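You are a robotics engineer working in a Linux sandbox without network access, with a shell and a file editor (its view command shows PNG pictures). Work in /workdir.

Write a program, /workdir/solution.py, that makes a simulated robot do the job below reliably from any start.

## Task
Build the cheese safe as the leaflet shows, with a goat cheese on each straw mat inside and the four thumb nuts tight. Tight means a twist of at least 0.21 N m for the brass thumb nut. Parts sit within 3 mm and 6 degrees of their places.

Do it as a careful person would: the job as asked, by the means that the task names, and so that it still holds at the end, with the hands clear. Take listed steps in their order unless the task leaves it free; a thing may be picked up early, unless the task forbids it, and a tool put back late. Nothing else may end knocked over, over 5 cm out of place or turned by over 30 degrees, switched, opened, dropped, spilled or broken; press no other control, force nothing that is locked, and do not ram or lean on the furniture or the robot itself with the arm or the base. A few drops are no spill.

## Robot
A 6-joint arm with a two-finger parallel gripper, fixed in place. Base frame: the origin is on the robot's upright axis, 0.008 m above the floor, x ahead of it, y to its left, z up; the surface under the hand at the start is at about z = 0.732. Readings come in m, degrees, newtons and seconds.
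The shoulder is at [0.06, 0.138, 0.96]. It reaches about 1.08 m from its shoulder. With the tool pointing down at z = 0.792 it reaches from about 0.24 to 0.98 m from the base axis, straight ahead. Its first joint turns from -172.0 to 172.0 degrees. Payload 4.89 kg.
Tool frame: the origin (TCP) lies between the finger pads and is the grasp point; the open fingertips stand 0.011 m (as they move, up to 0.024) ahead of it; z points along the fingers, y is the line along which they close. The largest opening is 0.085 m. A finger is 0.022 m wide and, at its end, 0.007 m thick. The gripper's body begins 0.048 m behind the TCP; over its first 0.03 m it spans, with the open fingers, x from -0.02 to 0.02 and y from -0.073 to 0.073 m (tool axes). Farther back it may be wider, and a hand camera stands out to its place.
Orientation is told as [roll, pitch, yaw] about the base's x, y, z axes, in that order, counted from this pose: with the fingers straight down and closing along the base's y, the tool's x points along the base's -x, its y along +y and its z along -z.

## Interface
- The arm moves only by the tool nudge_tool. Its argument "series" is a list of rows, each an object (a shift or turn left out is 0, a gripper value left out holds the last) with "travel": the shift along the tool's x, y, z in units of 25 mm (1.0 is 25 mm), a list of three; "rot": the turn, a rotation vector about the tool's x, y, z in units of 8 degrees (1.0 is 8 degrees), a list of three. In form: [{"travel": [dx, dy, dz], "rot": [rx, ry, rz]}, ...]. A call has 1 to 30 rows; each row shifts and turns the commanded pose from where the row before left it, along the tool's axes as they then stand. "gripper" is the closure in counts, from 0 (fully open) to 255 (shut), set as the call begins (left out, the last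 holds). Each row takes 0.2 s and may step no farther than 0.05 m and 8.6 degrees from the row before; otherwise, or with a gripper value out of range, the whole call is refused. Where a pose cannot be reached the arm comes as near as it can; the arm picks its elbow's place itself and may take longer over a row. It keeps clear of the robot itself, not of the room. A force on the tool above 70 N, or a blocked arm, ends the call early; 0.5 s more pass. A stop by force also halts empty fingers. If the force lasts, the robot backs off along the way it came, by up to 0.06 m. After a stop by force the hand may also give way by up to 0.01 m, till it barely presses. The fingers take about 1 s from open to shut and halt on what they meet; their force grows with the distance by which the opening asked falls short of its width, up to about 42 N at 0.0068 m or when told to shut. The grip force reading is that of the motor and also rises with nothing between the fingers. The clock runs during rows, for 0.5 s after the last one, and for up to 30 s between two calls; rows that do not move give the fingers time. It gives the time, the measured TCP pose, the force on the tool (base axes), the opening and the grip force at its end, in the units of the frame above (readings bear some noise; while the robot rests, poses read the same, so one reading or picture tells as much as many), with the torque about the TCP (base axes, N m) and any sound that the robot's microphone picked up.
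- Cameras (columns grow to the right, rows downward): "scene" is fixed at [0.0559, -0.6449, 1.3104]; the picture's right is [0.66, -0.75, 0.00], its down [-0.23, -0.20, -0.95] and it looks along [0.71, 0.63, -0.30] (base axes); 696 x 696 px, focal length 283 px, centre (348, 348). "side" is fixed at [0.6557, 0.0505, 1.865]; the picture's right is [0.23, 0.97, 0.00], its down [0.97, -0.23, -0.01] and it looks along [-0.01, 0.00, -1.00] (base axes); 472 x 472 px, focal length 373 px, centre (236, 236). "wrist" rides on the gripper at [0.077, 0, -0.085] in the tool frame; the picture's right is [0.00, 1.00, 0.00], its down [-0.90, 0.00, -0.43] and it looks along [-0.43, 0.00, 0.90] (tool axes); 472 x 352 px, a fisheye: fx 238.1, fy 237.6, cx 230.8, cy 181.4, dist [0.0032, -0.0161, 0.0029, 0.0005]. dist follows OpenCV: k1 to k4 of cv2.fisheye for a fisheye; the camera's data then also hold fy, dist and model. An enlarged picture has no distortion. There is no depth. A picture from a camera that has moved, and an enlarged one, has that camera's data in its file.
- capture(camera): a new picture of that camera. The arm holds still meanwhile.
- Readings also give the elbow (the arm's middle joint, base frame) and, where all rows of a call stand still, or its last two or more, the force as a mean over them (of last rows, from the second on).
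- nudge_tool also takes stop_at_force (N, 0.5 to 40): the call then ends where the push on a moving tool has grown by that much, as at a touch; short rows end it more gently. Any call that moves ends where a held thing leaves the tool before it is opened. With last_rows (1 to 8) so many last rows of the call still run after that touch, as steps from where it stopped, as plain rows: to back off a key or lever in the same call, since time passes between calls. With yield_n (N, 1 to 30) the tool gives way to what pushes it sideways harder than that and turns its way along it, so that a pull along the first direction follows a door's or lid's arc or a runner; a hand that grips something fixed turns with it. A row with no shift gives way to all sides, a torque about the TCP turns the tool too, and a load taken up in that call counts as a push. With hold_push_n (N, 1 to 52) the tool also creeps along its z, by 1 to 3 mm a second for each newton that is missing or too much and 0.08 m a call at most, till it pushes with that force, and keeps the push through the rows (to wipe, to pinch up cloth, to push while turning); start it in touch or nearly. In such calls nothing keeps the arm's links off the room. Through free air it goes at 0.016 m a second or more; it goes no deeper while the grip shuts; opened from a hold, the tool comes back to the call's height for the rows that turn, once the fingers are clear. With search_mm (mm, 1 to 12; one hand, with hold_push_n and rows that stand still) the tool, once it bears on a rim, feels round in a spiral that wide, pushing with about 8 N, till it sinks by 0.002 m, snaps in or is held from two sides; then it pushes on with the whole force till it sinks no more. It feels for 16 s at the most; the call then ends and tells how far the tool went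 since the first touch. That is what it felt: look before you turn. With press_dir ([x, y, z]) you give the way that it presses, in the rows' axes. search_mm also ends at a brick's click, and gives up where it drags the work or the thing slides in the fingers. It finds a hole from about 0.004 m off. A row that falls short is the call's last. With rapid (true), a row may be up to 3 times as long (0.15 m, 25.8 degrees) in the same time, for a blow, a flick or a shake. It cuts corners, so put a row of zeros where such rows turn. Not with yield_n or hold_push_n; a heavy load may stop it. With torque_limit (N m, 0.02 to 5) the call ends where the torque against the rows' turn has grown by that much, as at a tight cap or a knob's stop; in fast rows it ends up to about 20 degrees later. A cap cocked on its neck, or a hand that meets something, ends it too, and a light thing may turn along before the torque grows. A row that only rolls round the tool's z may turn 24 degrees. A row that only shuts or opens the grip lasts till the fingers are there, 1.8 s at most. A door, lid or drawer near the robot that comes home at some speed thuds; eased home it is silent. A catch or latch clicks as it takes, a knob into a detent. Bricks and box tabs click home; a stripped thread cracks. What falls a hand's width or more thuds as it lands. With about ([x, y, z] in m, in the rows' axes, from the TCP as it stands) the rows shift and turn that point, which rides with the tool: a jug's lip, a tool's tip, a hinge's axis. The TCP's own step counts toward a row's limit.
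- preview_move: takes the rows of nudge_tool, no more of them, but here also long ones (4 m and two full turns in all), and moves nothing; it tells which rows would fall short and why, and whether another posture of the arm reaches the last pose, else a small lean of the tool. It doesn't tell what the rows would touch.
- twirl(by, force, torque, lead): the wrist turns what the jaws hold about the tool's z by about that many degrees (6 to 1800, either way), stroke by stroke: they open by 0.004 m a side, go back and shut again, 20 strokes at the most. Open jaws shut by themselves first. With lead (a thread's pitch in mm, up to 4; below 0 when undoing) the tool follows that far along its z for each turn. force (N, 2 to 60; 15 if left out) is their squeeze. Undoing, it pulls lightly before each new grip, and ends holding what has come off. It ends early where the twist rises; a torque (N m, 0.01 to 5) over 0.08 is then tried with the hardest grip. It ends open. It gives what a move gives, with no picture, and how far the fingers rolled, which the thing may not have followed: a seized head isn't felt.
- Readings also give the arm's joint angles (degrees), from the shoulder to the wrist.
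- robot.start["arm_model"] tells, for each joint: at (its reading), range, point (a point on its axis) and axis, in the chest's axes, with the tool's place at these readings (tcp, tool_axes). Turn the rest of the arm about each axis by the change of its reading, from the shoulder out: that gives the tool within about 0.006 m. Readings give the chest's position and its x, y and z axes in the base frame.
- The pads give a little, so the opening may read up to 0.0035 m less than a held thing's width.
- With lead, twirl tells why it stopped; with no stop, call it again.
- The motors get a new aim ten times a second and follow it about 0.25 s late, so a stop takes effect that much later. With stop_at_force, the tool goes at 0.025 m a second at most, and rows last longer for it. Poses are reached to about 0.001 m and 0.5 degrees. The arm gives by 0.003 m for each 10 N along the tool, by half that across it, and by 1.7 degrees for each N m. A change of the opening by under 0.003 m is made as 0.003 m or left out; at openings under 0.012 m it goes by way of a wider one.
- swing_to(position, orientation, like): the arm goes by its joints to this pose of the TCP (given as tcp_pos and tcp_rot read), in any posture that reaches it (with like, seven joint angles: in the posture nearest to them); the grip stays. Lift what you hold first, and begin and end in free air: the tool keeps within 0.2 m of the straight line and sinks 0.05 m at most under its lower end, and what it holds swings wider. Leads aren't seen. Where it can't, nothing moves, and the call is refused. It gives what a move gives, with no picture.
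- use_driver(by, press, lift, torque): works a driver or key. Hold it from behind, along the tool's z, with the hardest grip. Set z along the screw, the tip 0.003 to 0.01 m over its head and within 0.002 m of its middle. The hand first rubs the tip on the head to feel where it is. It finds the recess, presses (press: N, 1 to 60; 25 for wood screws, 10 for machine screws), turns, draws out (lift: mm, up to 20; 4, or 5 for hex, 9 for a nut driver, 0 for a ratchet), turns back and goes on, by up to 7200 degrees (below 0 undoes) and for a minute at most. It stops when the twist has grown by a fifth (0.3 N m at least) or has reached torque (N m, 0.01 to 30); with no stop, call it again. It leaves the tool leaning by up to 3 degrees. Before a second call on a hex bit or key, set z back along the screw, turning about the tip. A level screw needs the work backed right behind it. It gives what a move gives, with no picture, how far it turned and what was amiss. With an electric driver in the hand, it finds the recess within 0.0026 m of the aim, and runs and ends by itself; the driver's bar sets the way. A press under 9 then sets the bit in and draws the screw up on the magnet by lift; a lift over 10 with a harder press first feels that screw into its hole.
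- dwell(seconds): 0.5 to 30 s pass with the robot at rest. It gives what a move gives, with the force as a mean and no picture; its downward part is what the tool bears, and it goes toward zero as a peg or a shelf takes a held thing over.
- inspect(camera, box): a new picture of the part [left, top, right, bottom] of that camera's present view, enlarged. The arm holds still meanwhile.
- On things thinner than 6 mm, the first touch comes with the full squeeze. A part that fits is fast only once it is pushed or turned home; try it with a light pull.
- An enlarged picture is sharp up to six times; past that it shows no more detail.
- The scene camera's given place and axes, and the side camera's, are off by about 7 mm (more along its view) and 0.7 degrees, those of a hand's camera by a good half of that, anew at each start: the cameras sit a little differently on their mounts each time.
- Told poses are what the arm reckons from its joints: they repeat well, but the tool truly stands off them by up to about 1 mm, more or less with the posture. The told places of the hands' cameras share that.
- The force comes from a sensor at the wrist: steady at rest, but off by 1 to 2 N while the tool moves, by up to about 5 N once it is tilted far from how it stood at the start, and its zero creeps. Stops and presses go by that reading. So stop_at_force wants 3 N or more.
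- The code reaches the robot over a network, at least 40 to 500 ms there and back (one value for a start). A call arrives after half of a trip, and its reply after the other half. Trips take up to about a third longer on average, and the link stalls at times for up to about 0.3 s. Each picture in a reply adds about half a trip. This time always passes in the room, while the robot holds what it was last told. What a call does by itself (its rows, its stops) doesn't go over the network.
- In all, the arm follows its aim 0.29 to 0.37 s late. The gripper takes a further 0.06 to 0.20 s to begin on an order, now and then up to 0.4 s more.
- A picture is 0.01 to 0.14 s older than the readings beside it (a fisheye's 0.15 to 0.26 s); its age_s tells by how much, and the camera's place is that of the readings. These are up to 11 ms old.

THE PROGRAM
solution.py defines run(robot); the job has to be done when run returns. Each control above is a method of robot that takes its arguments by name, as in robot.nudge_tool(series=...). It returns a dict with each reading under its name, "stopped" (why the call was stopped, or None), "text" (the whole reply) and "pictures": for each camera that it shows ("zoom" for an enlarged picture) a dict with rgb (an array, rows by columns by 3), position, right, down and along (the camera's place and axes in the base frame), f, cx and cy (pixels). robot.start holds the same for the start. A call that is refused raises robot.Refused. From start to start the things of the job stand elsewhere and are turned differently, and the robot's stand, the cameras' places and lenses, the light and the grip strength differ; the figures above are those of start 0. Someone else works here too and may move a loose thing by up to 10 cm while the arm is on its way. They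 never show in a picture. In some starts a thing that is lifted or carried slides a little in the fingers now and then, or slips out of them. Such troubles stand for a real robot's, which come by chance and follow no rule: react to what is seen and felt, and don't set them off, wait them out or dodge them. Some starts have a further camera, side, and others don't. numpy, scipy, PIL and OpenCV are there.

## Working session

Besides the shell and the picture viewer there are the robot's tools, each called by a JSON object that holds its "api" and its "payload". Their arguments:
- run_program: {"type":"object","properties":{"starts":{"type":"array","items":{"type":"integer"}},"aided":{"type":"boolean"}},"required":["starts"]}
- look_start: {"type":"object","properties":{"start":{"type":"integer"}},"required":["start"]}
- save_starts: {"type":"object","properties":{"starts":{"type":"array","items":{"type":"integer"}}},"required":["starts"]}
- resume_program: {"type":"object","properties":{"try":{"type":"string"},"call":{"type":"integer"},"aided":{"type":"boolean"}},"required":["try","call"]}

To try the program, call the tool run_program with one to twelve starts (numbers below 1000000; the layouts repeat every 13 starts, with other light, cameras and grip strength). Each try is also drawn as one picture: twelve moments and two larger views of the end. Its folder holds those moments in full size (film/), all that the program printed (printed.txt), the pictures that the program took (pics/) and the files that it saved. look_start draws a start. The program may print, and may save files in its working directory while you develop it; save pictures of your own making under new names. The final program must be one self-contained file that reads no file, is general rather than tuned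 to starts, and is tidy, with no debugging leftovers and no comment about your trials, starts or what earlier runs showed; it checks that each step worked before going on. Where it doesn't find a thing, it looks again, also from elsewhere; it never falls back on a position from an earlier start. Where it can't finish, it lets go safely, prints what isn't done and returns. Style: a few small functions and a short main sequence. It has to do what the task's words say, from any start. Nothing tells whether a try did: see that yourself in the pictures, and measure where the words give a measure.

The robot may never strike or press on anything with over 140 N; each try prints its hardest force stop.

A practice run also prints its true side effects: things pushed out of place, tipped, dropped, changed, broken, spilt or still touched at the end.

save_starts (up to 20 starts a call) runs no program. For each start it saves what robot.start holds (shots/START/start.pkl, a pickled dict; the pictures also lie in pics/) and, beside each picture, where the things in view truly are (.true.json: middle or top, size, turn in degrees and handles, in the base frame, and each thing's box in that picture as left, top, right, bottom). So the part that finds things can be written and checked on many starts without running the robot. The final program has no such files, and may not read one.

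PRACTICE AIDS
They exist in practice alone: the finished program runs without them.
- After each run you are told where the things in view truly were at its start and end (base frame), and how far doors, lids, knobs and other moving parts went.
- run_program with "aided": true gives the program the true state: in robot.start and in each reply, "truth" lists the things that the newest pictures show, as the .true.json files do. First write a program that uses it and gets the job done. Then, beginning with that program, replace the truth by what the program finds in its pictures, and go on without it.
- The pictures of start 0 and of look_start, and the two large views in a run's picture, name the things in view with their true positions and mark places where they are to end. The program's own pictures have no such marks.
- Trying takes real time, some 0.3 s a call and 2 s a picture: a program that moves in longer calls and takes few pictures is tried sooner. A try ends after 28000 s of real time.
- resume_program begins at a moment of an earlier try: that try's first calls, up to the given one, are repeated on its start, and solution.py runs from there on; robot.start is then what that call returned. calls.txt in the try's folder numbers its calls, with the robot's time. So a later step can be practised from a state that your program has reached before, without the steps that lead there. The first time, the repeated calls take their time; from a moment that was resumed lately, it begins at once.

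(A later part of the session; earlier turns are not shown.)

{"api": "run_program", "payload": {"starts": [237,1,2,3,4,5]}}

```text
start 237: the program ran to its end; ended at 2623 s after 955 calls; force stops 0; side effects: none; picture: runs/041_start237/film.png
truly, at the start (base frame, m): grooved post middle [0.515, 0.444, 0.797], turned -56.0 degrees; grooved post middle [0.428, 0.454, 0.797], turned 28.0 degrees; grooved post middle [0.384, 0.519, 0.797], turned -171.0 degrees; grooved post middle [0.463, 0.565, 0.797], turned 102.0 degrees; short mesh panel middle [0.597, 0.501, 0.805], turned -72.0 degrees; short mesh panel middle [0.638, 0.514, 0.805], turned -72.0 degrees; long mesh panel middle [0.68, 0.527, 0.805], turned -72.0 degrees; long mesh panel middle [0.721, 0.541, 0.805], turned -72.0 degrees; round goat cheese middle [0.455, 0.042, 0.757], turned 120.0 degrees; round goat cheese middle [0.337, 0.171, 0.757], turned -42.0 degrees; cheese safe roof middle [0.73, -0.068, 0.761], turned -81.0 degrees; brass thumb nut middle [0.775, 0.347, 0.749], turned 168.0 degrees; brass thumb nut middle [0.403, 0.308, 0.749], turned -175.0 degrees; brass thumb nut middle [0.429, 0.243, 0.749], turned 12.0 degrees; brass thumb nut middle [0.782, 0.26, 0.749], turned 31.0 degrees; cheese slate middle [0.547, 0.068, 0.744], turned -85.0 degrees
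truly, at the end (base frame, m): grooved post middle [0.686, 0.207, 0.816], turned 95.0 degrees; grooved post middle [0.535, 0.372, 0.816], turned -85.0 degrees; grooved post middle [0.551, 0.196, 0.816], turned 4.0 degrees; grooved post middle [0.67, 0.384, 0.816], turned -175.0 degrees; short mesh panel middle [0.603, 0.378, 0.815], turned -176.0 degrees; short mesh panel middle [0.619, 0.201, 0.815], turned -176.0 degrees; long mesh panel middle [0.544, 0.284, 0.815], turned -85.0 degrees; long mesh panel middle [0.679, 0.295, 0.815], turned -85.0 degrees; round goat cheese middle [0.614, 0.25, 0.775], turned -137.0 degrees; round goat cheese middle [0.608, 0.329, 0.775], turned -44.0 degrees; cheese safe roof middle [0.611, 0.29, 0.894], turned 95.0 degrees; brass thumb nut middle [0.775, 0.347, 0.749], turned 168.0 degrees; brass thumb nut middle [0.552, 0.196, 0.892], turned 159.0 degrees; brass thumb nut middle [0.536, 0.372, 0.892], turned -14.0 degrees; brass thumb nut middle [0.428, 0.454, 0.753], turned -123.0 degrees; panel stand middle [0.659, 0.521, 0.753], turned -72.0 degrees
Trying again: a part slipped out of the fingers.
Trying again: a part slipped out of the fingers.
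Trying again: a part slipped out of the fingers.
Trying again: a part slipped out of the fingers.
Trying again: a part slipped out of the fingers.
Trying again: a part slipped out of the fingers.
Giving up: the thumb nut could not be fitted.
Not fitted: thumb nut, thumb nut.

start 1: the program ran to its end; ended at 2104 s after 574 calls; force stops 0; side effects: none; picture: runs/041_start1/film.png
truly, at the start (base frame, m): grooved post middle [0.496, 0.201, 0.798], turned -133.0 degrees; grooved post middle [0.701, 0.247, 0.798], turned -44.0 degrees; grooved post middle [0.649, 0.325, 0.798], turned 151.0 degrees; grooved post middle [0.547, 0.348, 0.798], turned 116.0 degrees; short mesh panel middle [0.824, 0.337, 0.806], turned -129.0 degrees; short mesh panel middle [0.857, 0.31, 0.806], turned -129.0 degrees; long mesh panel middle [0.89, 0.284, 0.806], turned -129.0 degrees; long mesh panel middle [0.923, 0.257, 0.806], turned -129.0 degrees; round goat cheese middle [0.89, 0.094, 0.759], turned 94.0 degrees; round goat cheese middle [0.433, -0.142, 0.759], turned -67.0 degrees; cheese safe roof middle [0.742, -0.191, 0.763], turned 152.0 degrees; brass thumb nut middle [0.478, 0.373, 0.751], turned 109.0 degrees; brass thumb nut middle [0.548, 0.281, 0.751], turned -64.0 degrees; brass thumb nut middle [0.801, 0.029, 0.751], turned -78.0 degrees; brass thumb nut middle [0.448, 0.1, 0.751], turned 158.0 degrees; cheese slate middle [0.545, -0.093, 0.746], turned -103.0 degrees
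truly, at the end (base frame, m): grooved post middle [0.631, 0.196, 0.817], turned -103.0 degrees; grooved post middle [0.759, 0.166, 0.817], turned 168.0 degrees; grooved post middle [0.721, -0.001, 0.817], turned 78.0 degrees; grooved post middle [0.592, 0.028, 0.817], turned -12.0 degrees; short mesh panel middle [0.694, 0.181, 0.816], turned 166.0 degrees; short mesh panel middle [0.656, 0.014, 0.816], turned 166.0 degrees; long mesh panel middle [0.612, 0.113, 0.816], turned -103.0 degrees; long mesh panel middle [0.74, 0.083, 0.816], turned -103.0 degrees; round goat cheese middle [0.667, 0.059, 0.777], turned 166.0 degrees; round goat cheese middle [0.685, 0.135, 0.777], turned -53.0 degrees; cheese safe roof middle [0.676, 0.097, 0.892], turned -103.0 degrees; brass thumb nut middle [0.593, 0.029, 0.891], turned 128.0 degrees; brass thumb nut middle [0.721, -0.001, 0.891], turned -16.0 degrees; brass thumb nut middle [0.759, 0.166, 0.891], turned 130.0 degrees; brass thumb nut middle [0.631, 0.196, 0.891], turned -152.0 degrees; cheese safe base middle [0.676, 0.097, 0.817], turned -103.0 degrees
Trying again: practice.
The cheese safe is built.

start 2: the program ran to its end; ended at 1454 s after 599 calls; force stops 0; side effects: none; picture: runs/041_start2/film.png
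truly, at the start (base frame, m): grooved post middle [0.487, 0.536, 0.798], turned -95.0 degrees; grooved post middle [0.398, 0.589, 0.798], turned 29.0 degrees; grooved post middle [0.326, 0.537, 0.798], turned -147.0 degrees; grooved post middle [0.542, 0.787, 0.798], turned 89.0 degrees; short mesh panel middle [0.574, 0.593, 0.805], turned -64.0 degrees; short mesh panel middle [0.61, 0.611, 0.805], turned -64.0 degrees; long mesh panel middle [0.647, 0.629, 0.805], turned -64.0 degrees; long mesh panel middle [0.684, 0.648, 0.805], turned -64.0 degrees; round goat cheese middle [0.397, 0.408, 0.759], turned -149.0 degrees; round goat cheese middle [0.386, 0.16, 0.759], turned 16.0 degrees; cheese safe roof middle [0.758, 0.14, 0.763], turned -157.0 degrees; brass thumb nut middle [0.268, 0.528, 0.752], turned 138.0 degrees; brass thumb nut middle [0.412, 0.497, 0.752], turned 109.0 degrees; brass thumb nut middle [0.733, 0.431, 0.752], turned 50.0 degrees; brass thumb nut middle [0.812, 0.436, 0.752], turned -27.0 degrees
truly, at the end (base frame, m): grooved post middle [0.504, 0.467, 0.815], turned -83.0 degrees; grooved post middle [0.383, 0.669, 0.756], turned 37.0 degrees; grooved post middle [0.586, 0.348, 0.847], turned 93.0 degrees; grooved post middle [0.523, 0.3, 0.815], turned 7.0 degrees; short mesh panel middle [0.574, 0.593, 0.805], turned -64.0 degrees; short mesh panel middle [0.61, 0.611, 0.805], turned -64.0 degrees; long mesh panel middle [0.647, 0.629, 0.805], turned -64.0 degrees; long mesh panel middle [0.684, 0.648, 0.805], turned -64.0 degrees; round goat cheese middle [0.582, 0.354, 0.777], turned -87.0 degrees; round goat cheese middle [0.573, 0.428, 0.777], turned 25.0 degrees; cheese safe roof middle [0.758, 0.14, 0.763], turned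 -157.0 degrees; brass thumb nut middle [0.268, 0.528, 0.752], turned 138.0 degrees; brass thumb nut middle [0.412, 0.497, 0.752], turned 109.0 degrees; brass thumb nut middle [0.733, 0.431, 0.752], turned 50.0 degrees; brass thumb nut middle [0.812, 0.436, 0.752], turned -27.0 degrees; panel stand middle [0.629, 0.62, 0.756], turned -64.0 degrees
truly, parts that move: tart box lid flap turns from 90 (shut) to 0 (open) degrees: 0 at the start, 0 to 0 on the way, 0 at the end
Trying again: practice.
Trying again: the fingers met something beside the post.
Trying again: practice.
Trying again: the fingers met something beside the post.
Trying again: the fingers met something beside the post.
Trying again: practice.
Trying again: a cheese does not sit in its place.
Giving up: no loose cheese is to be seen.
Not fitted: cheese, post, post, short panel, short panel, long panel, long panel, roof, thumb nut, thumb nut, thumb nut, thumb nut.

start 3: the program ran to its end; ended at 2038 s after 594 calls; force stops 0; side effects: none; picture: runs/041_start3/film.png
truly, at the start (base frame, m): grooved post middle [0.515, 0.444, 0.797], turned -56.0 degrees; grooved post middle [0.428, 0.454, 0.797], turned 28.0 degrees; grooved post middle [0.384, 0.519, 0.797], turned -171.0 degrees; grooved post middle [0.463, 0.565, 0.797], turned 102.0 degrees; short mesh panel middle [0.597, 0.501, 0.805], turned -72.0 degrees; short mesh panel middle [0.638, 0.514, 0.805], turned -72.0 degrees; long mesh panel middle [0.68, 0.527, 0.805], turned -72.0 degrees; long mesh panel middle [0.721, 0.541, 0.805], turned -72.0 degrees; round goat cheese middle [0.455, 0.042, 0.757], turned 120.0 degrees; round goat cheese middle [0.337, 0.171, 0.757], turned -42.0 degrees; cheese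 safe roof middle [0.73, -0.068, 0.761], turned -81.0 degrees; brass thumb nut middle [0.775, 0.347, 0.749], turned 168.0 degrees; brass thumb nut middle [0.403, 0.308, 0.749], turned -175.0 degrees; brass thumb nut middle [0.429, 0.243, 0.749], turned 12.0 degrees; brass thumb nut middle [0.782, 0.26, 0.749], turned 31.0 degrees; cheese slate middle [0.547, 0.068, 0.744], turned -85.0 degrees
truly, at the end (base frame, m): grooved post middle [0.687, 0.208, 0.816], turned 95.0 degrees; grooved post middle [0.535, 0.371, 0.816], turned -87.0 degrees; grooved post middle [0.552, 0.195, 0.816], turned 5.0 degrees; grooved post middle [0.67, 0.384, 0.816], turned -175.0 degrees; short mesh panel middle [0.603, 0.377, 0.815], turned -174.0 degrees; short mesh panel middle [0.62, 0.201, 0.815], turned -174.0 degrees; long mesh panel middle [0.543, 0.282, 0.815], turned -84.0 degrees; long mesh panel middle [0.679, 0.296, 0.815], turned -84.0 degrees; round goat cheese middle [0.614, 0.25, 0.775], turned -147.0 degrees; round goat cheese middle [0.607, 0.329, 0.775], turned -43.0 degrees; cheese safe roof middle [0.612, 0.289, 0.894], turned 95.0 degrees; brass thumb nut middle [0.67, 0.384, 0.892], turned 18.0 degrees; brass thumb nut middle [0.552, 0.195, 0.892], turned 160.0 degrees; brass thumb nut middle [0.535, 0.371, 0.892], turned -9.0 degrees; brass thumb nut middle [0.687, 0.208, 0.892], turned -113.0 degrees; leaflet middle [0.961, 0.394, 0.873], turned -96.0 degrees
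Trying again: practice.
Trying again: a part slipped out of the fingers.
Trying again: a part slipped out of the fingers.
The cheese safe is built.

start 4: the program ran to its end; ended at 1955 s after 654 calls; force stops 0; side effects: none; picture: runs/041_start4/film.png
truly, at the start (base frame, m): grooved post middle [0.441, 0.425, 0.789], turned -99.0 degrees; grooved post middle [0.523, 0.482, 0.789], turned 1.0 degrees; grooved post middle [0.508, 0.554, 0.789], turned -142.0 degrees; grooved post middle [0.591, 0.584, 0.789], turned 92.0 degrees; short mesh panel middle [0.676, 0.616, 0.796], turned -121.0 degrees; short mesh panel middle [0.713, 0.595, 0.796], turned -121.0 degrees; long mesh panel middle [0.749, 0.573, 0.796], turned -121.0 degrees; long mesh panel middle [0.785, 0.551, 0.796], turned -121.0 degrees; round goat cheese middle [0.418, 0.318, 0.75], turned 57.0 degrees; round goat cheese middle [0.442, 0.026, 0.75], turned -7.0 degrees; cheese safe roof middle [0.778, 0.007, 0.754], turned 13.0 degrees; brass thumb nut middle [0.775, 0.432, 0.742], turned -126.0 degrees; brass thumb nut middle [0.444, 0.628, 0.742], turned -22.0 degrees; brass thumb nut middle [0.409, 0.471, 0.742], turned 178.0 degrees; brass thumb nut middle [0.382, 0.185, 0.742], turned -15.0 degrees; cheese slate middle [0.558, 0.104, 0.737], turned -88.0 degrees
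truly, at the end (base frame, m): grooved post middle [0.566, 0.405, 0.807], turned -88.0 degrees; grooved post middle [0.572, 0.233, 0.807], turned 2.0 degrees; grooved post middle [0.704, 0.238, 0.807], turned 92.0 degrees; grooved post middle [0.697, 0.409, 0.807], turned -174.0 degrees; short mesh panel middle [0.631, 0.406, 0.807], turned -179.0 degrees; short mesh panel middle [0.638, 0.235, 0.807], turned -178.0 degrees; long mesh panel middle [0.569, 0.318, 0.807], turned -88.0 degrees; long mesh panel middle [0.701, 0.323, 0.807], turned -88.0 degrees; round goat cheese middle [0.636, 0.284, 0.768], turned 136.0 degrees; round goat cheese middle [0.633, 0.36, 0.768], turned 24.0 degrees; cheese safe roof middle [0.635, 0.322, 0.883], turned 92.0 degrees; brass thumb nut middle [0.697, 0.41, 0.881], turned -107.0 degrees; brass thumb nut middle [0.703, 0.238, 0.881], turned -119.0 degrees; brass thumb nut middle [0.572, 0.234, 0.881], turned 122.0 degrees; brass thumb nut middle [0.566, 0.405, 0.881], turned -11.0 degrees; panel stand middle [0.731, 0.584, 0.747], turned -121.0 degrees
Trying again: a part slipped out of the fingers.
Trying again: practice.
Trying again: practice.
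Trying again: a part slipped out of the fingers.
The cheese safe is built.

start 5: the program ran to its end; ended at 2726 s after 696 calls; force stops 0; side effects: none; picture: runs/041_start5/film.png
truly, at the start (base frame, m): grooved post middle [0.729, 0.148, 0.797], turned -101.0 degrees; grooved post middle [0.65, 0.213, 0.797], turned -39.0 degrees; grooved post middle [0.802, 0.172, 0.797], turned 161.0 degrees; grooved post middle [0.767, 0.392, 0.797], turned 78.0 degrees; short mesh panel middle [0.898, 0.252, 0.804], turned -123.0 degrees; short mesh panel middle [0.933, 0.229, 0.804], turned -123.0 degrees; long mesh panel middle [0.967, 0.206, 0.804], turned -123.0 degrees; long mesh panel middle [1.002, 0.184, 0.804], turned -123.0 degrees; round goat cheese middle [0.589, 0.132, 0.758], turned 31.0 degrees; round goat cheese middle [0.529, 0.002, 0.758], turned -151.0 degrees; cheese safe roof middle [0.877, -0.284, 0.762], turned -92.0 degrees; brass thumb nut middle [0.915, -0.123, 0.751], turned -169.0 degrees; brass thumb nut middle [0.634, 0.295, 0.751], turned 171.0 degrees; brass thumb nut middle [0.776, 0.258, 0.751], turned -115.0 degrees; brass thumb nut middle [0.546, -0.196, 0.751], turned 80.0 degrees; cheese slate middle [0.635, -0.194, 0.746], turned 77.0 degrees
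truly, at the end (base frame, m): grooved post middle [0.685, -0.071, 0.814], turned -13.0 degrees; grooved post middle [0.724, 0.093, 0.814], turned -103.0 degrees; grooved post middle [0.811, -0.101, 0.814], turned 77.0 degrees; grooved post middle [0.849, 0.062, 0.814], turned 167.0 degrees; short mesh panel middle [0.787, 0.077, 0.814], turned 166.0 degrees; short mesh panel middle [0.748, -0.086, 0.814], turned 166.0 degrees; long mesh panel middle [0.704, 0.01, 0.814], turned -104.0 degrees; long mesh panel middle [0.831, -0.02, 0.814], turned 77.0 degrees; round goat cheese middle [0.759, -0.041, 0.776], turned 74.0 degrees; round goat cheese middle [0.776, 0.033, 0.776], turned -136.0 degrees; cheese safe roof middle [0.767, -0.005, 0.889], turned 77.0 degrees; brass thumb nut middle [0.85, 0.063, 0.887], turned -25.0 degrees; brass thumb nut middle [0.685, -0.071, 0.887], turned -42.0 degrees; brass thumb nut middle [0.81, -0.101, 0.887], turned 60.0 degrees; brass thumb nut middle [0.724, 0.093, 0.887], turned -70.0 degrees; cheese safe base middle [0.767, -0.004, 0.815], turned -103.0 degrees
Trying again: practice.
Trying again: practice.
Trying again: practice.
The cheese safe is built.
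```

View /workdir/runs/041_start237/film.png

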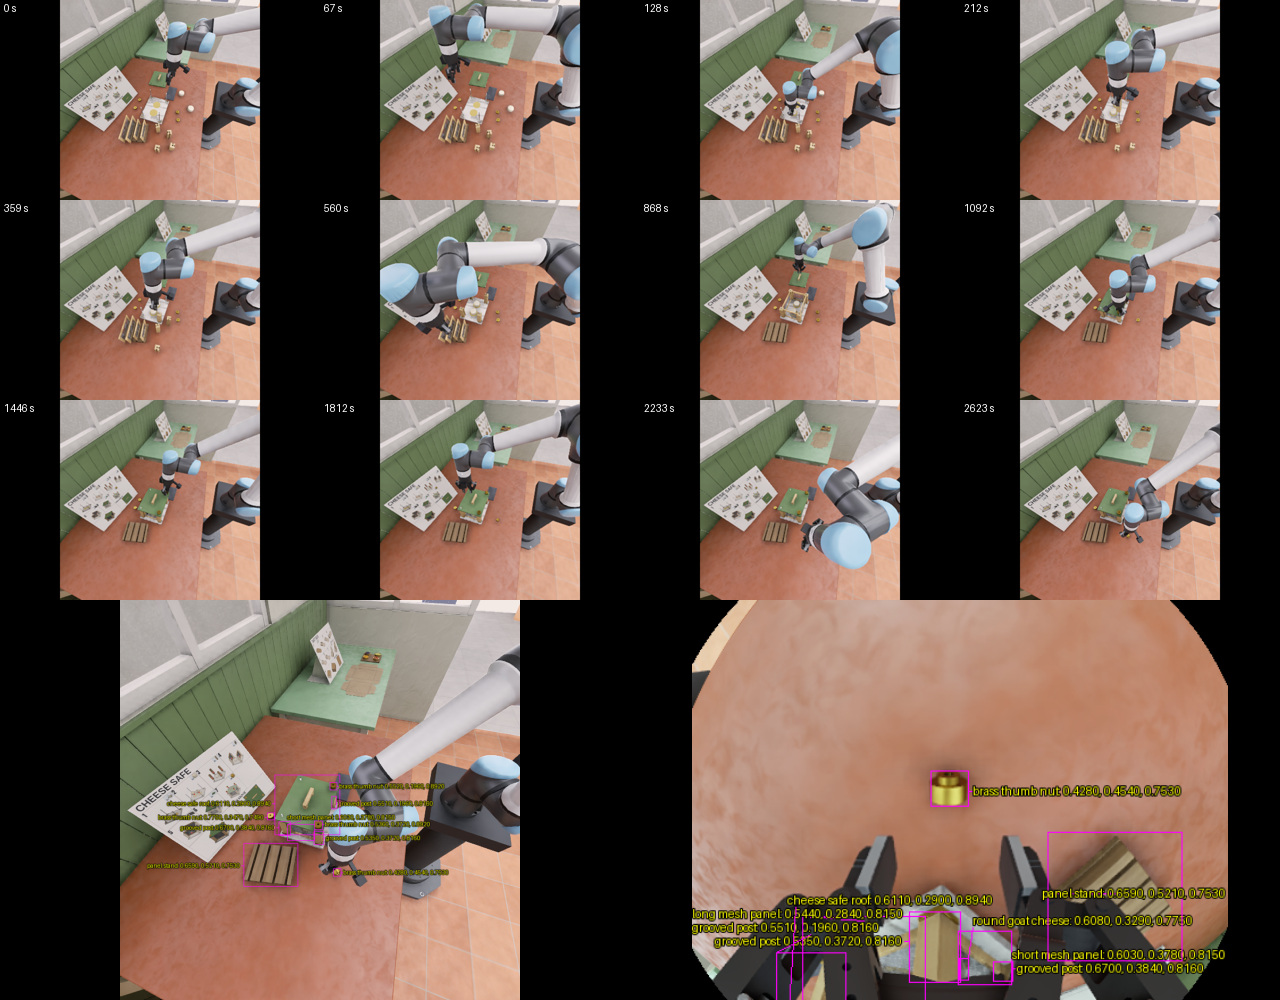

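```bash
cd /workdir && grep -n "fill\|TROUBLE" runs/041_start237/dev.txt | tail -32; awk '/fill thumb nut 12/{f=1} f' runs/041_start237/dev.txt | grep -v "sight rod\|track" | cut -c1-220 | head -90
```

```text
96:144/330 fill post 3
113:183/411 fill post 4
133:213/479 fill post 5
149:243/545 fill short panel 6
168:275/613 fill short panel 7
186:307/684 fill long panel 8
206:339/758 fill long panel 9
225:371/831 fill roof 10
237:389/865 TROUBLE a part slipped out of the fingers (729.8 -67.6 806.8 | 0.0 0.0 -80.5)
241:407/914 fill roof 10
258:446/990 fill thumb nut 11
275:472/1222 fill thumb nut 12
291:498/1452 fill thumb nut 13
301:511/1476 TROUBLE a part slipped out of the fingers (781.6 261.2 794.4 | -0.3 0.3 150.1)
305:529/1525 fill thumb nut 13
313:548/1576 TROUBLE a part slipped out of the fingers (423.3 446.0 981.6 | 0.2 -30.1 57.9)
317:566/1628 fill thumb nut 13
326:584/1680 TROUBLE a part slipped out of the fingers (410.9 284.6 981.6 | -45.4 12.6 80.4)
331:602/1730 fill thumb nut 13
342:627/1806 fill thumb nut 13
353:651/1871 fill thumb nut 13
362:669/1914 TROUBLE a part slipped out of the fingers (412.2 314.8 943.7 | 0.4 -0.6 0.8)
366:687/1963 fill thumb nut 13
377:712/2040 fill thumb nut 13
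392:761/2163 fill thumb nut 13
403:785/2221 fill thumb nut 13
414:809/2277 fill thumb nut 13
425:833/2335 fill thumb nut 13
436:857/2392 fill thumb nut 13
447:881/2449 fill thumb nut 13
458:905/2505 fill thumb nut 13
469:929/2562 fill thumb nut 13
472/1222 fill thumb nut 12
476/1229    spot thumb nut (402.55 308.16 757.26 | 0.00 0.00 0.00) 0.92 1.00
476/1229  plan 21 (402.55 308.16 770.00 | 180.00 0.00 -150.00) (-0.00 0.00 12.74 | 180.00 0.00 180.00) 26 False
480/1236  take thumb nut (402.61 308.04 757.70 | -0.00 0.01 0.01) (0.07 -0.12 0.44 | -0.00 0.01 0.01) 1.00 
482/1240  down True (-0.15 -0.72 0.54 | 0.20 -0.10 0.01) [-0.2 -1.2  0.7]
483/1242  shut 0.0269 0.0264 43.7 [ 0.5 -1.   1.1]
487/1248  in hand (-0.02 -0.29 0.58 | -0.03 -0.61 0.93) 0.96
490/1253   line (-0.35 0.03 14.24 | -0.18 -0.22 -0.23) F[ 0.4 -0.5 -0.2] M[0.09 0.06 0.01] 
491/1255       [nudge_tool] STOP ['stopped in row 6: force']
491/1255   lower (-0.44 0.23 6.84 | -0.18 -0.22 -0.23) F[ 0.8 -0.4  0.5] M[ 0.06  0.14 -0.  ] 
492/1322  twirl 0.3 ['fingers rolled: 1050.0', 'strokes: 7'] (551.60 196.00 918.70 | -179.90 -0.60 36.10) 
493/1387  twirl 0.3 ['fingers rolled: 900.0', 'strokes: 6'] (551.30 196.20 916.70 | 179.20 -0.10 36.40) 
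494/1446  twirl 0.3 ['fingers rolled: 560.0', 'strokes: 6', 'stopped: the twist at the wrist rose to the torque asked for'] (551.30 196.00 915.50 | -179.40 1.20 175.90) 
498/1452  sight thumb nut (0.17 0.80 -0.74 | -0.00 -0.00 0.00) 0.97 
498/1452 fill thumb nut 13
502/1458    spot thumb nut (781.33 260.49 757.25 | 0.00 -0.00 0.00) 0.90 1.00
502/1458    spot thumb nut (774.59 348.21 757.29 | -0.00 -0.00 0.00) 0.92 1.00
502/1458  plan 24 (781.33 260.49 769.99 | -180.00 -0.00 -30.00) (-0.00 0.00 12.74 | 180.00 0.00 180.00) 26 False
507/1468  take thumb nut (781.62 260.93 757.00 | 0.01 -0.00 0.00) (0.29 0.44 -0.25 | 0.01 -0.00 0.00) 1.00 
509/1472  down True (-0.11 -0.36 0.14 | -0.10 0.00 -0.10) [ 0.  -1.   0.9]
510/1474  shut 0.0269 0.0264 43.2 [ 0.3 -0.9  0.7]
511/1476       [nudge_tool] STOP ['stopped in row 6: the held thing left the tool; the commanded pose is now the measured one']
511/1476 TROUBLE a part slipped out of the fingers (781.6 261.2 794.4 | -0.3 0.3 150.1)
521/1493   fallen thumb nut ['1.21', '1.20', '1.19', '1.19', '1.18'] ['(777.86 240.81 745.42 | 171.19 25.63 -15.66)']
521/1493   candidate (774.96 240.01 743.28 | 168.71 42.25 -20.44) 0.63
529/1525  examine thumb nut (779.52 233.92 753.09 | -89.64 85.77 173.64) 0.86 
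529/1525 fill thumb nut 13
539/1542  examine thumb nut (779.58 233.86 753.32 | -89.54 86.13 173.70) 0.86 
539/1542  plan 238 (777.88 219.46 761.70 | -180.00 -59.97 83.25) (0.00 0.00 16.74 | -180.00 -30.00 -180.00) 26 (428.18 453.94 757.64 | 0.00 0.00 57.67)
545/1565  down True (0.34 -0.46 0.60 | 0.03 -0.07 -0.08) [ 1.5  0.1 -0.9]
546/1567  shut 0.0269 0.0264 43.6 [ 1.8  0.2 -0.5]
548/1576       [nudge_tool] STOP ['heard: thud', 'stopped in row 30: the held thing left the tool; the commanded pose is now the measured one']
548/1576 TROUBLE a part slipped out of the fingers (423.3 446.0 981.6 | 0.2 -30.1 57.9)
558/1594   fallen thumb nut ['1.39', '1.38', '1.38', '1.37', '1.37'] ['(456.92 240.32 741.36 | 170.06 -3.52 179.27)']
558/1594   candidate (458.35 235.63 739.23 | -179.84 0.21 178.72) 0.98
566/1628  examine thumb nut (458.42 236.07 739.72 | -179.97 -0.17 179.99) 1.00 
566/1628 fill thumb nut 13
576/1646  examine thumb nut (458.24 235.90 739.95 | 179.99 -0.32 179.97) 1.00 
576/1646  plan 404 (448.54 236.20 769.60 | 180.00 29.68 178.22) (6.25 -0.00 30.56 | 0.00 -30.00 180.00) 26 (410.21 303.74 753.32 | 30.00 90.00 0.00)
576/1646   planning took 10 s
581/1671  down True (-1.03 1.02 -0.34 | -0.09 -0.02 -0.33) [0.2 0.5 0.9]
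582/1673  shut 0.0269 0.0264 43.5 [0.4 0.1 0.6]
584/1680       [nudge_tool] STOP ['heard: thud', 'stopped in row 20: the held thing left the tool; the commanded pose is now the measured one']
584/1680 TROUBLE a part slipped out of the fingers (410.9 284.6 981.6 | -45.4 12.6 80.4)
589/1690       [nudge_tool]  ["out of reach, approached as far as the arm can: row 7 (row 7: the arm would meet the robot's body; short by 0.022 m and 4.0 degrees)"]
594/1696   fallen thumb nut ['1.46', '1.46', '1.46', '1.45', '1.45'] ['(426.48 154.18 755.27 | -7.60 -16.90 109.54)']
594/1696   candidate (426.96 154.20 751.84 | 0.78 -1.06 108.64) 0.84
602/1730  examine thumb nut (426.86 154.24 739.62 | 179.88 -0.15 179.99) 1.00 
602/1730 fill thumb nut 13
612/1749  examine thumb nut (426.70 154.22 739.91 | 179.87 -0.13 179.97) 1.00 
612/1749  plan 406 (419.74 161.09 769.53 | -180.00 29.82 135.37) (6.25 0.00 30.56 | 0.00 -30.00 180.00) 26 (410.21 303.74 753.32 | 30.00 90.00 0.00)
612/1749   planning took 13 s
617/1777  down True (0.75 -0.37 -0.04 | 0.14 0.32 0.06) [-0.8 -0.5  0.3]
618/1779  shut 0.0263 0.0264 43.5 [-0.7 -0.4  0.9]
623/1791  in hand (-0.75 -0.41 0.88 | 0.04 -0.18 0.25) 0.78
625/1803       [nudge_tool] STOP ['stopped in row 30: force']
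625/1803   put (1.08 -0.55 0.97 | 0.31 -0.32 -0.06) F[-1.2  1.  -0.5] M[ 0.12  0.13 -0.07] 
627/1806 fill thumb nut 13
637/1826  examine thumb nut (411.90 304.52 752.64 | 91.47 84.67 61.24) 0.86 
637/1826  plan 396 (401.13 310.78 769.41 | 180.00 -0.14 149.78) (-12.50 -0.00 16.74 | -180.00 90.00 0.00) 26 (411.40 308.16 753.32 | -180.00 -90.00 0.00)
637/1826   planning took 7 s
642/1849  down True (0.02 -0.23 0.21 | -0.00 -0.14 0.18) [ 0.1 -0.4  0.8]
643/1850  shut 0.0263 0.0264 43.6 [-0.2 -0.6  0.9]
647/1858  in hand (0.09 -0.49 0.21 | 0.47 -0.27 0.02) 0.82
649/1868       [nudge_tool] STOP ['stopped in row 29: force']
649/1868   put (-0.76 -0.50 0.42 | 0.28 -0.03 -0.07) F[0.8 0.  0.5] M[ 0.02 -0.06  0.04] 
651/1871 fill thumb nut 13
661/1889  examine thumb nut (411.15 314.54 753.33 | 83.61 -85.88 96.95) 0.83 
661/1889  plan 395 (411.02 314.54 770.08 | -180.00 0.46 -179.43) (0.00 -0.00 16.74 | 0.00 -90.00 0.00) 26 (411.40 308.16 753.32 | -0.00 90.00 0.00)
661/1889   planning took 6 s
666/1909  down True (-0.78 0.05 0.48 | 0.00 -0.14 0.17) [ 0.  -1.   0.7]
667/1910  shut 0.026 0.0264 43.8 [ 0.4 -1.   1.3]
669/1914       [nudge_tool] STOP ['stopped in row 5: the held thing left the tool; the commanded pose is now the measured one']
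669/1914 TROUBLE a part slipped out of the fingers (412.2 314.8 943.7 | 0.4 -0.6 0.8)
679/1931   fallen thumb nut ['1.38', '1.38', '1.37', '1.37', '1.37'] ['(339.26 315.51 754.48 | -6.24 6.56 154.26)']
679/1931   candidate (339.13 315.63 752.77 | -0.54 0.87 154.60) 0.87
687/1963  examine thumb nut (338.88 315.33 739.54 | -179.98 -0.11 179.99) 1.00 
687/1963 fill thumb nut 13
697/1983  examine thumb nut (338.93 315.37 740.23 | 179.97 -0.19 179.96) 1.00 
697/1983  plan 402 (329.30 317.08 769.86 | -180.00 29.81 169.98) (6.25 -0.00 30.56 | 0.00 -30.00 180.00) 26 (435.66 449.21 753.32 | 32.33 90.00 0.00)
697/1983   planning took 16 s
702/2012  down True (-0.21 -0.35 -0.04 | -0.31 -0.29 -0.02) [0.3 0.4 0.5]
703/2014  shut 0.0263 0.0264 43.9 [0.2 0.1 0.6]
708/2026  in hand (-0.31 -0.16 1.00 | 0.40 0.68 0.09) 0.78
710/2037       [nudge_tool] STOP ['stopped in row 30: force']
710/2037   put (0.36 -0.55 0.34 | -0.05 0.22 -0.18) F[-1.1  0.  -0.5] M[ 0.02  0.08 -0.04] 
712/2040 fill thumb nut 13
722/2060  examine thumb nut (433.91 445.56 753.75 | 70.87 82.89 40.38) 0.60 
730/2076   fallen thumb nut ['1.32', '1.30', '1.30', '1.29', '1.29'] ['(426.16 446.94 742.67 | -167.11 2.60 160.56)']
730/2076   candidate (427.70 444.15 743.63 | -158.38 9.23 162.63) 0.58
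```

```bash
cd /workdir && awk '/^712\/2040 fill/{f=1} f' runs/041_start237/dev.txt | grep -v "sight rod\|track\|nudge_tool\| shut\| down" | cut -c1-220 | head -70
```

```text
712/2040 fill thumb nut 13
722/2060  examine thumb nut (433.91 445.56 753.75 | 70.87 82.89 40.38) 0.60 
730/2076   fallen thumb nut ['1.32', '1.30', '1.30', '1.29', '1.29'] ['(426.16 446.94 742.67 | -167.11 2.60 160.56)']
730/2076   candidate (427.70 444.15 743.63 | -158.38 9.23 162.63) 0.58
738/2107  examine thumb nut (432.27 443.53 753.10 | 84.87 85.08 52.85) 0.81 
746/2121  examine thumb nut (432.12 443.28 752.83 | 80.98 89.07 48.84) 0.87 
746/2121  plan 394 (426.79 446.62 769.55 | 180.00 0.15 147.86) (-6.25 0.00 16.74 | -180.00 90.00 0.00) 26 (435.66 449.21 753.32 | 147.67 -90.00 0.00)
746/2121   planning took 4 s
757/2150  in hand (-0.39 -0.53 0.90 | 0.32 -0.05 0.12) 0.83
759/2159   put (-1.64 -0.61 -0.05 | -0.39 0.15 0.08) F[0.6 0.8 0.5] M[ 0.02 -0.09  0.14] 
761/2163 fill thumb nut 13
771/2181  examine thumb nut (435.57 450.57 752.47 | -87.77 81.69 -120.43) 0.83 
771/2181  plan 395 (430.23 453.99 769.17 | -180.00 0.32 147.36) (-6.25 0.00 16.74 | -180.00 90.00 0.00) 26 (435.66 449.21 753.32 | 147.67 -90.00 0.00)
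771/2181   planning took 5 s
781/2208  in hand (-0.75 -0.40 0.24 | 0.32 -0.33 -0.05) 0.82
783/2217   put (-1.24 -0.06 0.45 | 0.18 0.03 -0.12) F[0.6 0.1 0.3] M[ 0.02 -0.08  0.05] 
785/2221 fill thumb nut 13
795/2239  examine thumb nut (435.65 450.04 752.48 | 59.06 -89.73 88.71) 0.82 
795/2239  plan 395 (430.33 453.39 769.21 | 180.00 0.14 147.78) (-6.25 0.00 16.74 | -180.00 90.00 0.00) 26 (435.66 449.21 753.32 | 147.67 -90.00 0.00)
795/2239   planning took 4 s
805/2265  in hand (-0.55 -0.48 0.16 | 0.32 -0.03 0.29) 0.82
807/2274   put (-1.12 -0.24 -0.66 | -0.06 0.03 0.08) F[ 0.1 -0.2 -0.2] M[0.03 0.02 0.02] 
809/2277 fill thumb nut 13
819/2296  examine thumb nut (434.91 450.61 753.03 | 79.56 -87.54 68.25) 0.82 
819/2296  plan 394 (434.80 450.67 769.77 | -180.00 0.45 147.82) (0.00 0.00 16.74 | 0.00 -90.00 0.00) 26 (435.66 449.21 753.32 | 32.33 90.00 0.00)
819/2296   planning took 5 s
829/2322  in hand (-0.75 -0.43 0.87 | 0.06 0.14 0.28) 0.82
831/2332   put (1.29 0.20 -0.33 | -0.05 0.24 0.03) F[-0.3 -0.8  0.1] M[-0.03  0.03  0.14] 
833/2335 fill thumb nut 13
843/2353  examine thumb nut (435.04 450.29 752.92 | -78.71 87.34 -110.66) 0.81 
843/2353  plan 395 (434.91 450.38 769.66 | -180.00 0.52 148.07) (-0.00 -0.00 16.74 | 0.00 -90.00 0.00) 26 (435.66 449.21 753.32 | 32.33 90.00 0.00)
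843/2353   planning took 5 s
853/2380  in hand (-0.46 -0.35 0.72 | 0.24 0.04 0.09) 0.86
855/2389   put (0.79 -0.42 0.06 | 0.06 0.14 -0.14) F[-0.6 -0.3  0.3] M[-0.02  0.05  0.08] 
857/2392 fill thumb nut 13
867/2410  examine thumb nut (435.16 449.24 752.54 | -33.27 89.72 -65.30) 0.82 
867/2410  plan 395 (429.81 452.59 769.26 | -180.00 0.23 147.97) (-6.25 0.00 16.74 | -180.00 90.00 0.00) 26 (435.66 449.21 753.32 | 147.67 -90.00 0.00)
867/2410   planning took 5 s
877/2437  in hand (-0.47 -0.30 0.71 | 0.28 -0.11 0.01) 0.82
879/2446   put (-1.07 0.37 -0.50 | 0.32 -0.29 -0.18) F[0.5 0.1 0.8] M[ 0.02 -0.12  0.06] 
881/2449 fill thumb nut 13
891/2467  examine thumb nut (434.59 449.80 752.45 | 83.28 -87.14 64.76) 0.81 
891/2467  plan 395 (429.21 453.16 769.15 | 180.00 0.33 148.05) (-6.25 0.00 16.74 | -180.00 90.00 0.00) 26 (435.66 449.21 753.32 | 147.67 -90.00 0.00)
891/2467   planning took 5 s
901/2493  in hand (-0.64 -0.39 0.14 | 0.28 -0.60 0.08) 0.83
903/2502   put (-0.98 -0.09 -0.28 | -0.05 0.10 -0.08) F[0.7 0.3 0.2] M[ 0.03 -0.06  0.09] 
905/2505 fill thumb nut 13
915/2524  examine thumb nut (435.29 450.32 753.01 | -66.36 -89.19 -146.05) 0.85 
915/2524  plan 394 (429.94 453.72 769.72 | 180.00 0.33 147.59) (-6.25 0.00 16.74 | -180.00 90.00 0.00) 26 (435.66 449.21 753.32 | 147.67 -90.00 0.00)
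915/2524   planning took 5 s
925/2550  in hand (-0.96 -0.16 0.59 | 0.22 -0.11 -0.00) 0.83
927/2559   put (-0.96 -0.25 0.14 | -0.17 0.11 -0.02) F[-0.1  0.4  0.7] M[ 0.02 -0.1   0.12] 
929/2562 fill thumb nut 13
939/2581  examine thumb nut (435.13 450.07 752.70 | -87.70 -81.55 -124.57) 0.83 
939/2581  plan 395 (429.76 453.46 769.40 | 180.00 0.34 147.71) (-6.25 0.00 16.74 | 0.00 -90.00 0.00) 26 (435.66 449.21 753.32 | 32.33 90.00 0.00)
939/2581   planning took 5 s
949/2607  in hand (-0.40 -0.12 0.36 | 0.14 0.15 -0.03) 0.82
951/2616   put (0.93 -0.15 -0.12 | 0.14 -0.05 0.06) F[0.  0.4 0.6] M[-0.03  0.11 -0.02] 
```

View /workdir/runs/041_start2/film.png

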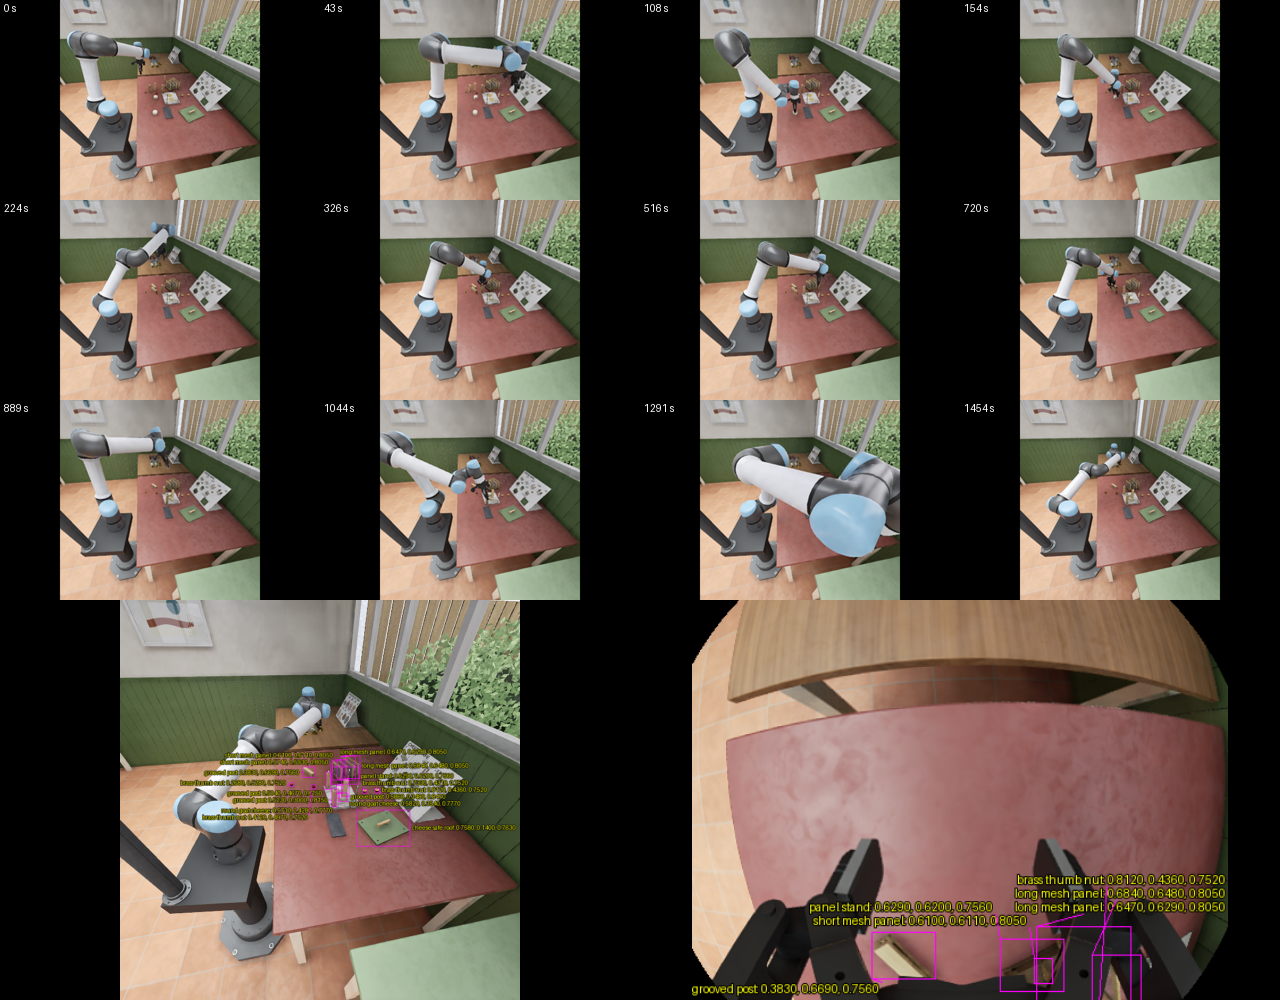

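```bash
cd /workdir && awk '/fill post 2/{f=1} f' runs/041_start2/dev.txt | grep -v "sight rod\|track\|  spot" | cut -c1-200 | head -110
```

```text
80/179 fill post 2
86/189  plan 2 (326.31 537.23 843.84 | 180.00 0.00 -147.23) (0.00 -0.00 -6.81 | 180.00 0.00 -0.00) 25 False
90/196  take post (326.23 537.37 850.26 | -0.07 0.02 -147.13) (-0.01 -0.16 -0.39 | -0.07 0.02 0.10) 1.00 
92/200  down True (-0.07 0.34 0.05 | 0.10 0.10 -0.23) [-0.1  0.   0.7]
93/202  shut 0.0255 0.0255 32.4 [0.  0.1 0.9]
96/208       [nudge_tool]  ['heard: thud']
96/208 PRACTICE DROP post 8 17
96/208 TROUBLE practice (437.6 493.1 1020.8 | 0.0 -0.2 72.3)
106/227   fallen post ['0.72', '0.72', '0.71', '0.70', '0.70'] ['(354.48 623.87 756.94 | 70.28 -85.15 -127.43)']
106/227   candidate (353.77 622.75 756.19 | 138.74 -89.75 164.12) 0.96
114/258  examine post (353.44 622.87 756.10 | 75.18 -89.60 -132.30) 1.00 
114/258 fill post 2
116/262  sight cheese (0.70 -0.22 0.12 | -0.00 0.00 -1.53) 0.95 
118/265  sight cheese (0.74 -0.64 -0.15 | -0.00 0.00 -0.27) 0.88 
130/284  examine post (353.46 622.87 756.06 | 80.05 -89.72 -137.21) 1.00 
130/284  plan 91 (355.81 619.17 763.16 | -179.34 -64.95 -57.75) (-8.29 -0.00 -0.97 | 180.00 25.00 0.00) 25 False
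136/299       [nudge_tool] STOP ['stopped in row 8: force']
136/299  down False (16.60 -0.19 -11.81 | 0.02 -0.15 0.11) [ 1.1 -1.3 -0.2]
136/299 TROUBLE the fingers met something beside the post (353.9 622.3 783.2 | -0.9 64.8 122.0)
138/303 fill post 2
144/315  plan 3 (486.88 535.82 843.85 | -180.00 0.00 -95.30) (0.00 -0.00 -6.81 | 180.00 0.00 -0.00) 25 False
148/320  take post (486.69 535.67 850.72 | -0.02 0.02 -95.16) (0.16 -0.17 0.06 | -0.02 0.01 0.15) 0.99 
150/325  down True (-0.41 0.23 0.61 | -0.20 0.30 -0.06) [-0.5  0.   1. ]
151/326  shut 0.0255 0.0255 31.5 [-0.6  0.1  1. ]
155/331  in hand (-0.15 0.01 -0.32 | 0.53 -0.29 0.25) 0.87
158/337   line (-0.45 0.21 132.18 | 0.07 0.06 0.04) F[ 0.1 -0.   0.7] M[-0.01 -0.03  0.01] 
161/352   lower (0.03 -0.78 10.18 | 0.07 0.06 0.04) F[-0.2  0.   0.4] M[-0.02 -0.07  0.01] 
162/353   in (0.33 0.14 10.19 | 0.57 -0.33 0.05) F[-3.3  1.   0.2] M[-0.12  0.21  0.01] 
163/357   lower (1.09 0.74 0.10 | 0.77 -0.63 0.05) F[-3.2 -0.1  6.2] M[-0.19  0.2   0.04] 
164/359   out (-0.22 -0.19 -0.02 | -0.03 0.26 0.04) F[-0.7  0.2  5.1] M[ 0.28 -0.32  0.01] 
168/365  sight post (-0.02 -0.66 -0.20 | 0.00 -0.00 -0.08) 0.90 
168/365 fill post 3
174/378  plan 12 (542.16 785.42 843.57 | 180.00 10.00 -90.76) (-3.41 0.00 -6.51 | 180.00 -10.00 180.00) 25 False
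178/386  take post (541.64 787.74 850.76 | 0.02 -0.03 89.24) (0.09 0.55 0.18 | 0.02 -0.03 -0.01) 1.00 
180/390  down True (-0.19 -0.29 -0.01 | 0.19 -0.10 -0.06) [-0.1 -0.1  0.8]
181/392  shut 0.0255 0.0255 31.1 [-0.1  0.   0.9]
184/399       [nudge_tool]  ['heard: thud']
184/399 PRACTICE DROP post 14 22
184/399 TROUBLE practice (523.9 375.9 1024.2 | -0.5 -9.2 21.5)
194/415   fallen post ['0.66', '0.65', '0.63', '0.63', '0.61'] ['(508.15 405.42 772.54 | 90.41 1.10 -153.99)']
194/415   candidate (555.12 307.89 773.98 | -89.13 -89.91 -154.97) 0.93
202/447  examine post (554.74 307.41 773.61 | -89.19 -89.88 -154.89) 0.98 
202/447 fill post 3
214/466  examine post (554.82 307.52 773.76 | -105.61 -89.82 -138.45) 0.98 
214/466  plan 263 (558.95 298.92 789.17 | 179.76 -45.05 116.11) (-4.16 0.00 17.64 | 180.00 45.00 -0.00) 25 (397.44 408.69 851.44 | 0.00 0.00 -178.41)
214/466   planning took 6 s
219/486  down True (0.23 0.35 -0.66 | -0.37 -0.15 0.01) [-0.1 -0.9  0.3]
220/487  shut 0.0255 0.0255 31.9 [-0.3 -0.6  0.9]
225/498  in hand (1.19 0.32 1.96 | 0.52 0.58 0.33) 1.00
227/506       [nudge_tool] STOP ['stopped in row 29: force']
227/506   put (-0.09 0.26 0.38 | 0.27 -0.08 0.07) F[-0.8  1.4  0.1] M[-0.14  0.02  0.13] 
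229/509 fill post 3
231/513  sight cheese (0.49 -0.66 0.13 | 0.00 0.00 -0.00) 0.95 
233/516  sight cheese (0.42 -0.53 -0.31 | 0.00 0.00 -0.18) 0.86 
245/535  examine post (397.57 408.36 851.20 | -0.14 0.15 -178.29) 0.99 
245/535  plan 3 (397.58 408.38 844.40 | -179.85 0.14 -88.29) (0.00 -0.00 -6.81 | 180.00 0.00 90.00) 25 False
250/547  down True (0.25 0.79 -0.21 | 0.05 0.04 -0.29) [-0.2  0.2  0.8]
251/549  shut 0.0255 0.0255 31.9 [-0.2  0.4  0.9]
256/558  in hand (0.02 0.15 0.10 | 0.10 -0.06 0.43) 0.89
259/564   line (0.38 -0.03 132.23 | 0.12 -0.04 -0.12) F[-0.2 -0.1  0.2] M[-0.01 -0.03  0.01] 
260/567       [nudge_tool] STOP ['stopped in row 12: force']
260/567   lower (0.57 0.34 113.92 | 0.12 -0.04 -0.12) F[ 0.1 -0.   1.3] M[-0.02 -0.02  0.02] 
261/580       [nudge_tool]  ['the tool went since the first touch: [-0.001, -0.001, -0.0802]']
261/580   search (0.07 -0.66 34.03 | 0.02 -0.44 0.08) F[-0.   0.8  0.6] M[-0.05 -0.02  0.01] 
262/584   lower (0.13 -0.66 12.43 | -0.08 -0.45 0.08) F[ 0.1 -0.2  0.7] M[0.02 0.02 0.02] 
263/585   in (0.54 0.32 12.34 | 0.52 -0.74 0.07) F[ 1.8  0.7 -0.7] M[-0.24  0.18  0.02] 
264/589       [nudge_tool] STOP ['stopped in row 18: force']
264/589   lower (0.91 0.67 -0.06 | 0.82 -0.64 0.07) F[0.  0.2 1.5] M[-0.04 -0.02  0.01] 
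265/591   out (-0.22 -0.48 0.53 | -0.29 0.45 -0.02) F[ 1.1  2.2 -0.9] M[ 0.2  -0.18 -0.03] 
269/597  sight post (-0.55 -0.24 0.20 | 0.00 -0.00 0.14) 0.94 
269/597 fill post 4
281/617  examine post (353.66 622.89 756.18 | 88.51 -89.57 -145.68) 0.99 
281/617  plan 152 (355.99 619.17 763.28 | -178.98 -64.99 -58.10) (-8.29 0.00 -0.97 | 180.00 25.00 -0.00) 25 False
287/633       [nudge_tool] STOP ['stopped in row 9: force']
287/633  down False (14.14 0.23 -10.43 | 0.04 0.22 0.29) [ 0.9 -2.  -0.5]
287/633 TROUBLE the fingers met something beside the post (353.8 621.9 780.5 | -1.7 65.2 121.2)
289/637 fill post 4
301/660  examine post (353.52 622.73 755.81 | 88.12 -89.60 -145.26) 1.00 
301/660  plan 215 (354.37 621.30 764.18 | -179.05 -64.98 -58.01) (-8.29 0.00 2.03 | 180.00 25.00 0.00) 25 False
306/675       [nudge_tool] STOP ['stopped in row 15: force']
306/675  down False (4.97 -0.46 -3.59 | -0.07 -0.28 0.34) [ 0.6 -1.7  0.3]
306/675 TROUBLE the fingers met something beside the post (354.1 622.5 770.2 | -1.6 64.7 121.2)
308/678 fill post 4
320/702  examine post (353.54 622.85 756.15 | 74.98 -89.62 -132.15) 1.00 
320/702  plan 221 (354.30 621.49 772.37 | 179.62 14.90 122.74) (5.68 0.00 15.28 | 180.00 75.00 180.00) 25 (332.81 468.26 851.44 | 0.00 0.00 120.00)
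326/720  down True (-0.34 -0.40 -0.97 | -0.09 0.30 0.14) [0.2 0.1 0.6]
327/722  shut 0.0255 0.0255 31.9 [0.3 0.  1.1]
332/734  in hand (-0.73 -0.02 1.51 | 0.33 -0.07 -0.05) 0.93
334/743       [nudge_tool] STOP ['stopped in row 30: force']
334/743   put (0.35 -0.07 -1.18 | -0.06 0.13 0.53) F[-2.1 -0.4 -1.3] M[-0.01  0.17  0.01] 
336/746 fill post 4
348/769  examine post (331.45 470.20 851.10 | -0.07 -0.02 120.20) 0.99 
348/769  plan 2 (331.45 470.21 844.29 | 179.98 0.07 -149.80) (0.00 0.00 -6.81 | 180.00 0.00 90.00) 25 False
353/781  down True (0.05 0.02 0.89 | -0.18 0.07 0.40) [-0.1  0.2  0.7]
354/782  shut 0.0255 0.0255 32.3 [-0.1  0.1  0.8]
357/788       [nudge_tool]  ['heard: thud']
357/788 PRACTICE DROP post 12 18
357/788 TROUBLE practice (648.9 315.0 1022.6 | 0.1 -0.5 6.7)
367/807   fallen post ['0.41', '0.35', '0.34', '0.33', '0.32'] ['(643.34 495.45 791.67 | -64.03 3.65 4.96)', '(566.80 286.41 763.63 | -5.15 76.08 -172.99)', '(664.42 371.14 751.25 | -107.79 75.67 -94.
367/807   candidate (642.13 496.61 785.75 | -65.53 9.72 8.13) 0.41
375/839  examine post (640.85 495.01 790.34 | -66.61 10.57 10.23) 0.37 
375/839   candidate (567.87 290.84 767.39 | -39.85 67.16 149.70) 0.65
383/852  examine post (566.54 291.26 768.93 | -78.27 -10.48 98.89) 0.49 
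383/852   candidate (561.25 346.52 764.39 | -82.19 11.21 106.14) 0.58
383/852 fill post 4
385/855  sight cheese (0.59 -0.61 0.02 | 0.00 -0.00 1.83) 0.48 
385/855 TROUBLE a cheese does not sit in its place (603.1 278.7 939.0 | -0.1 0.1 -74.8)
387/859 fill cheese 3
399/878  examine cheese (581.90 354.32 792.64 | -0.69 -0.28 111.41) 0.70 
407/892   fallen cheese ['0.48', '0.48', '0.47', '0.47', '0.46'] ['(581.95 352.48 795.07 | -4.43 -4.89 119.15)']
```

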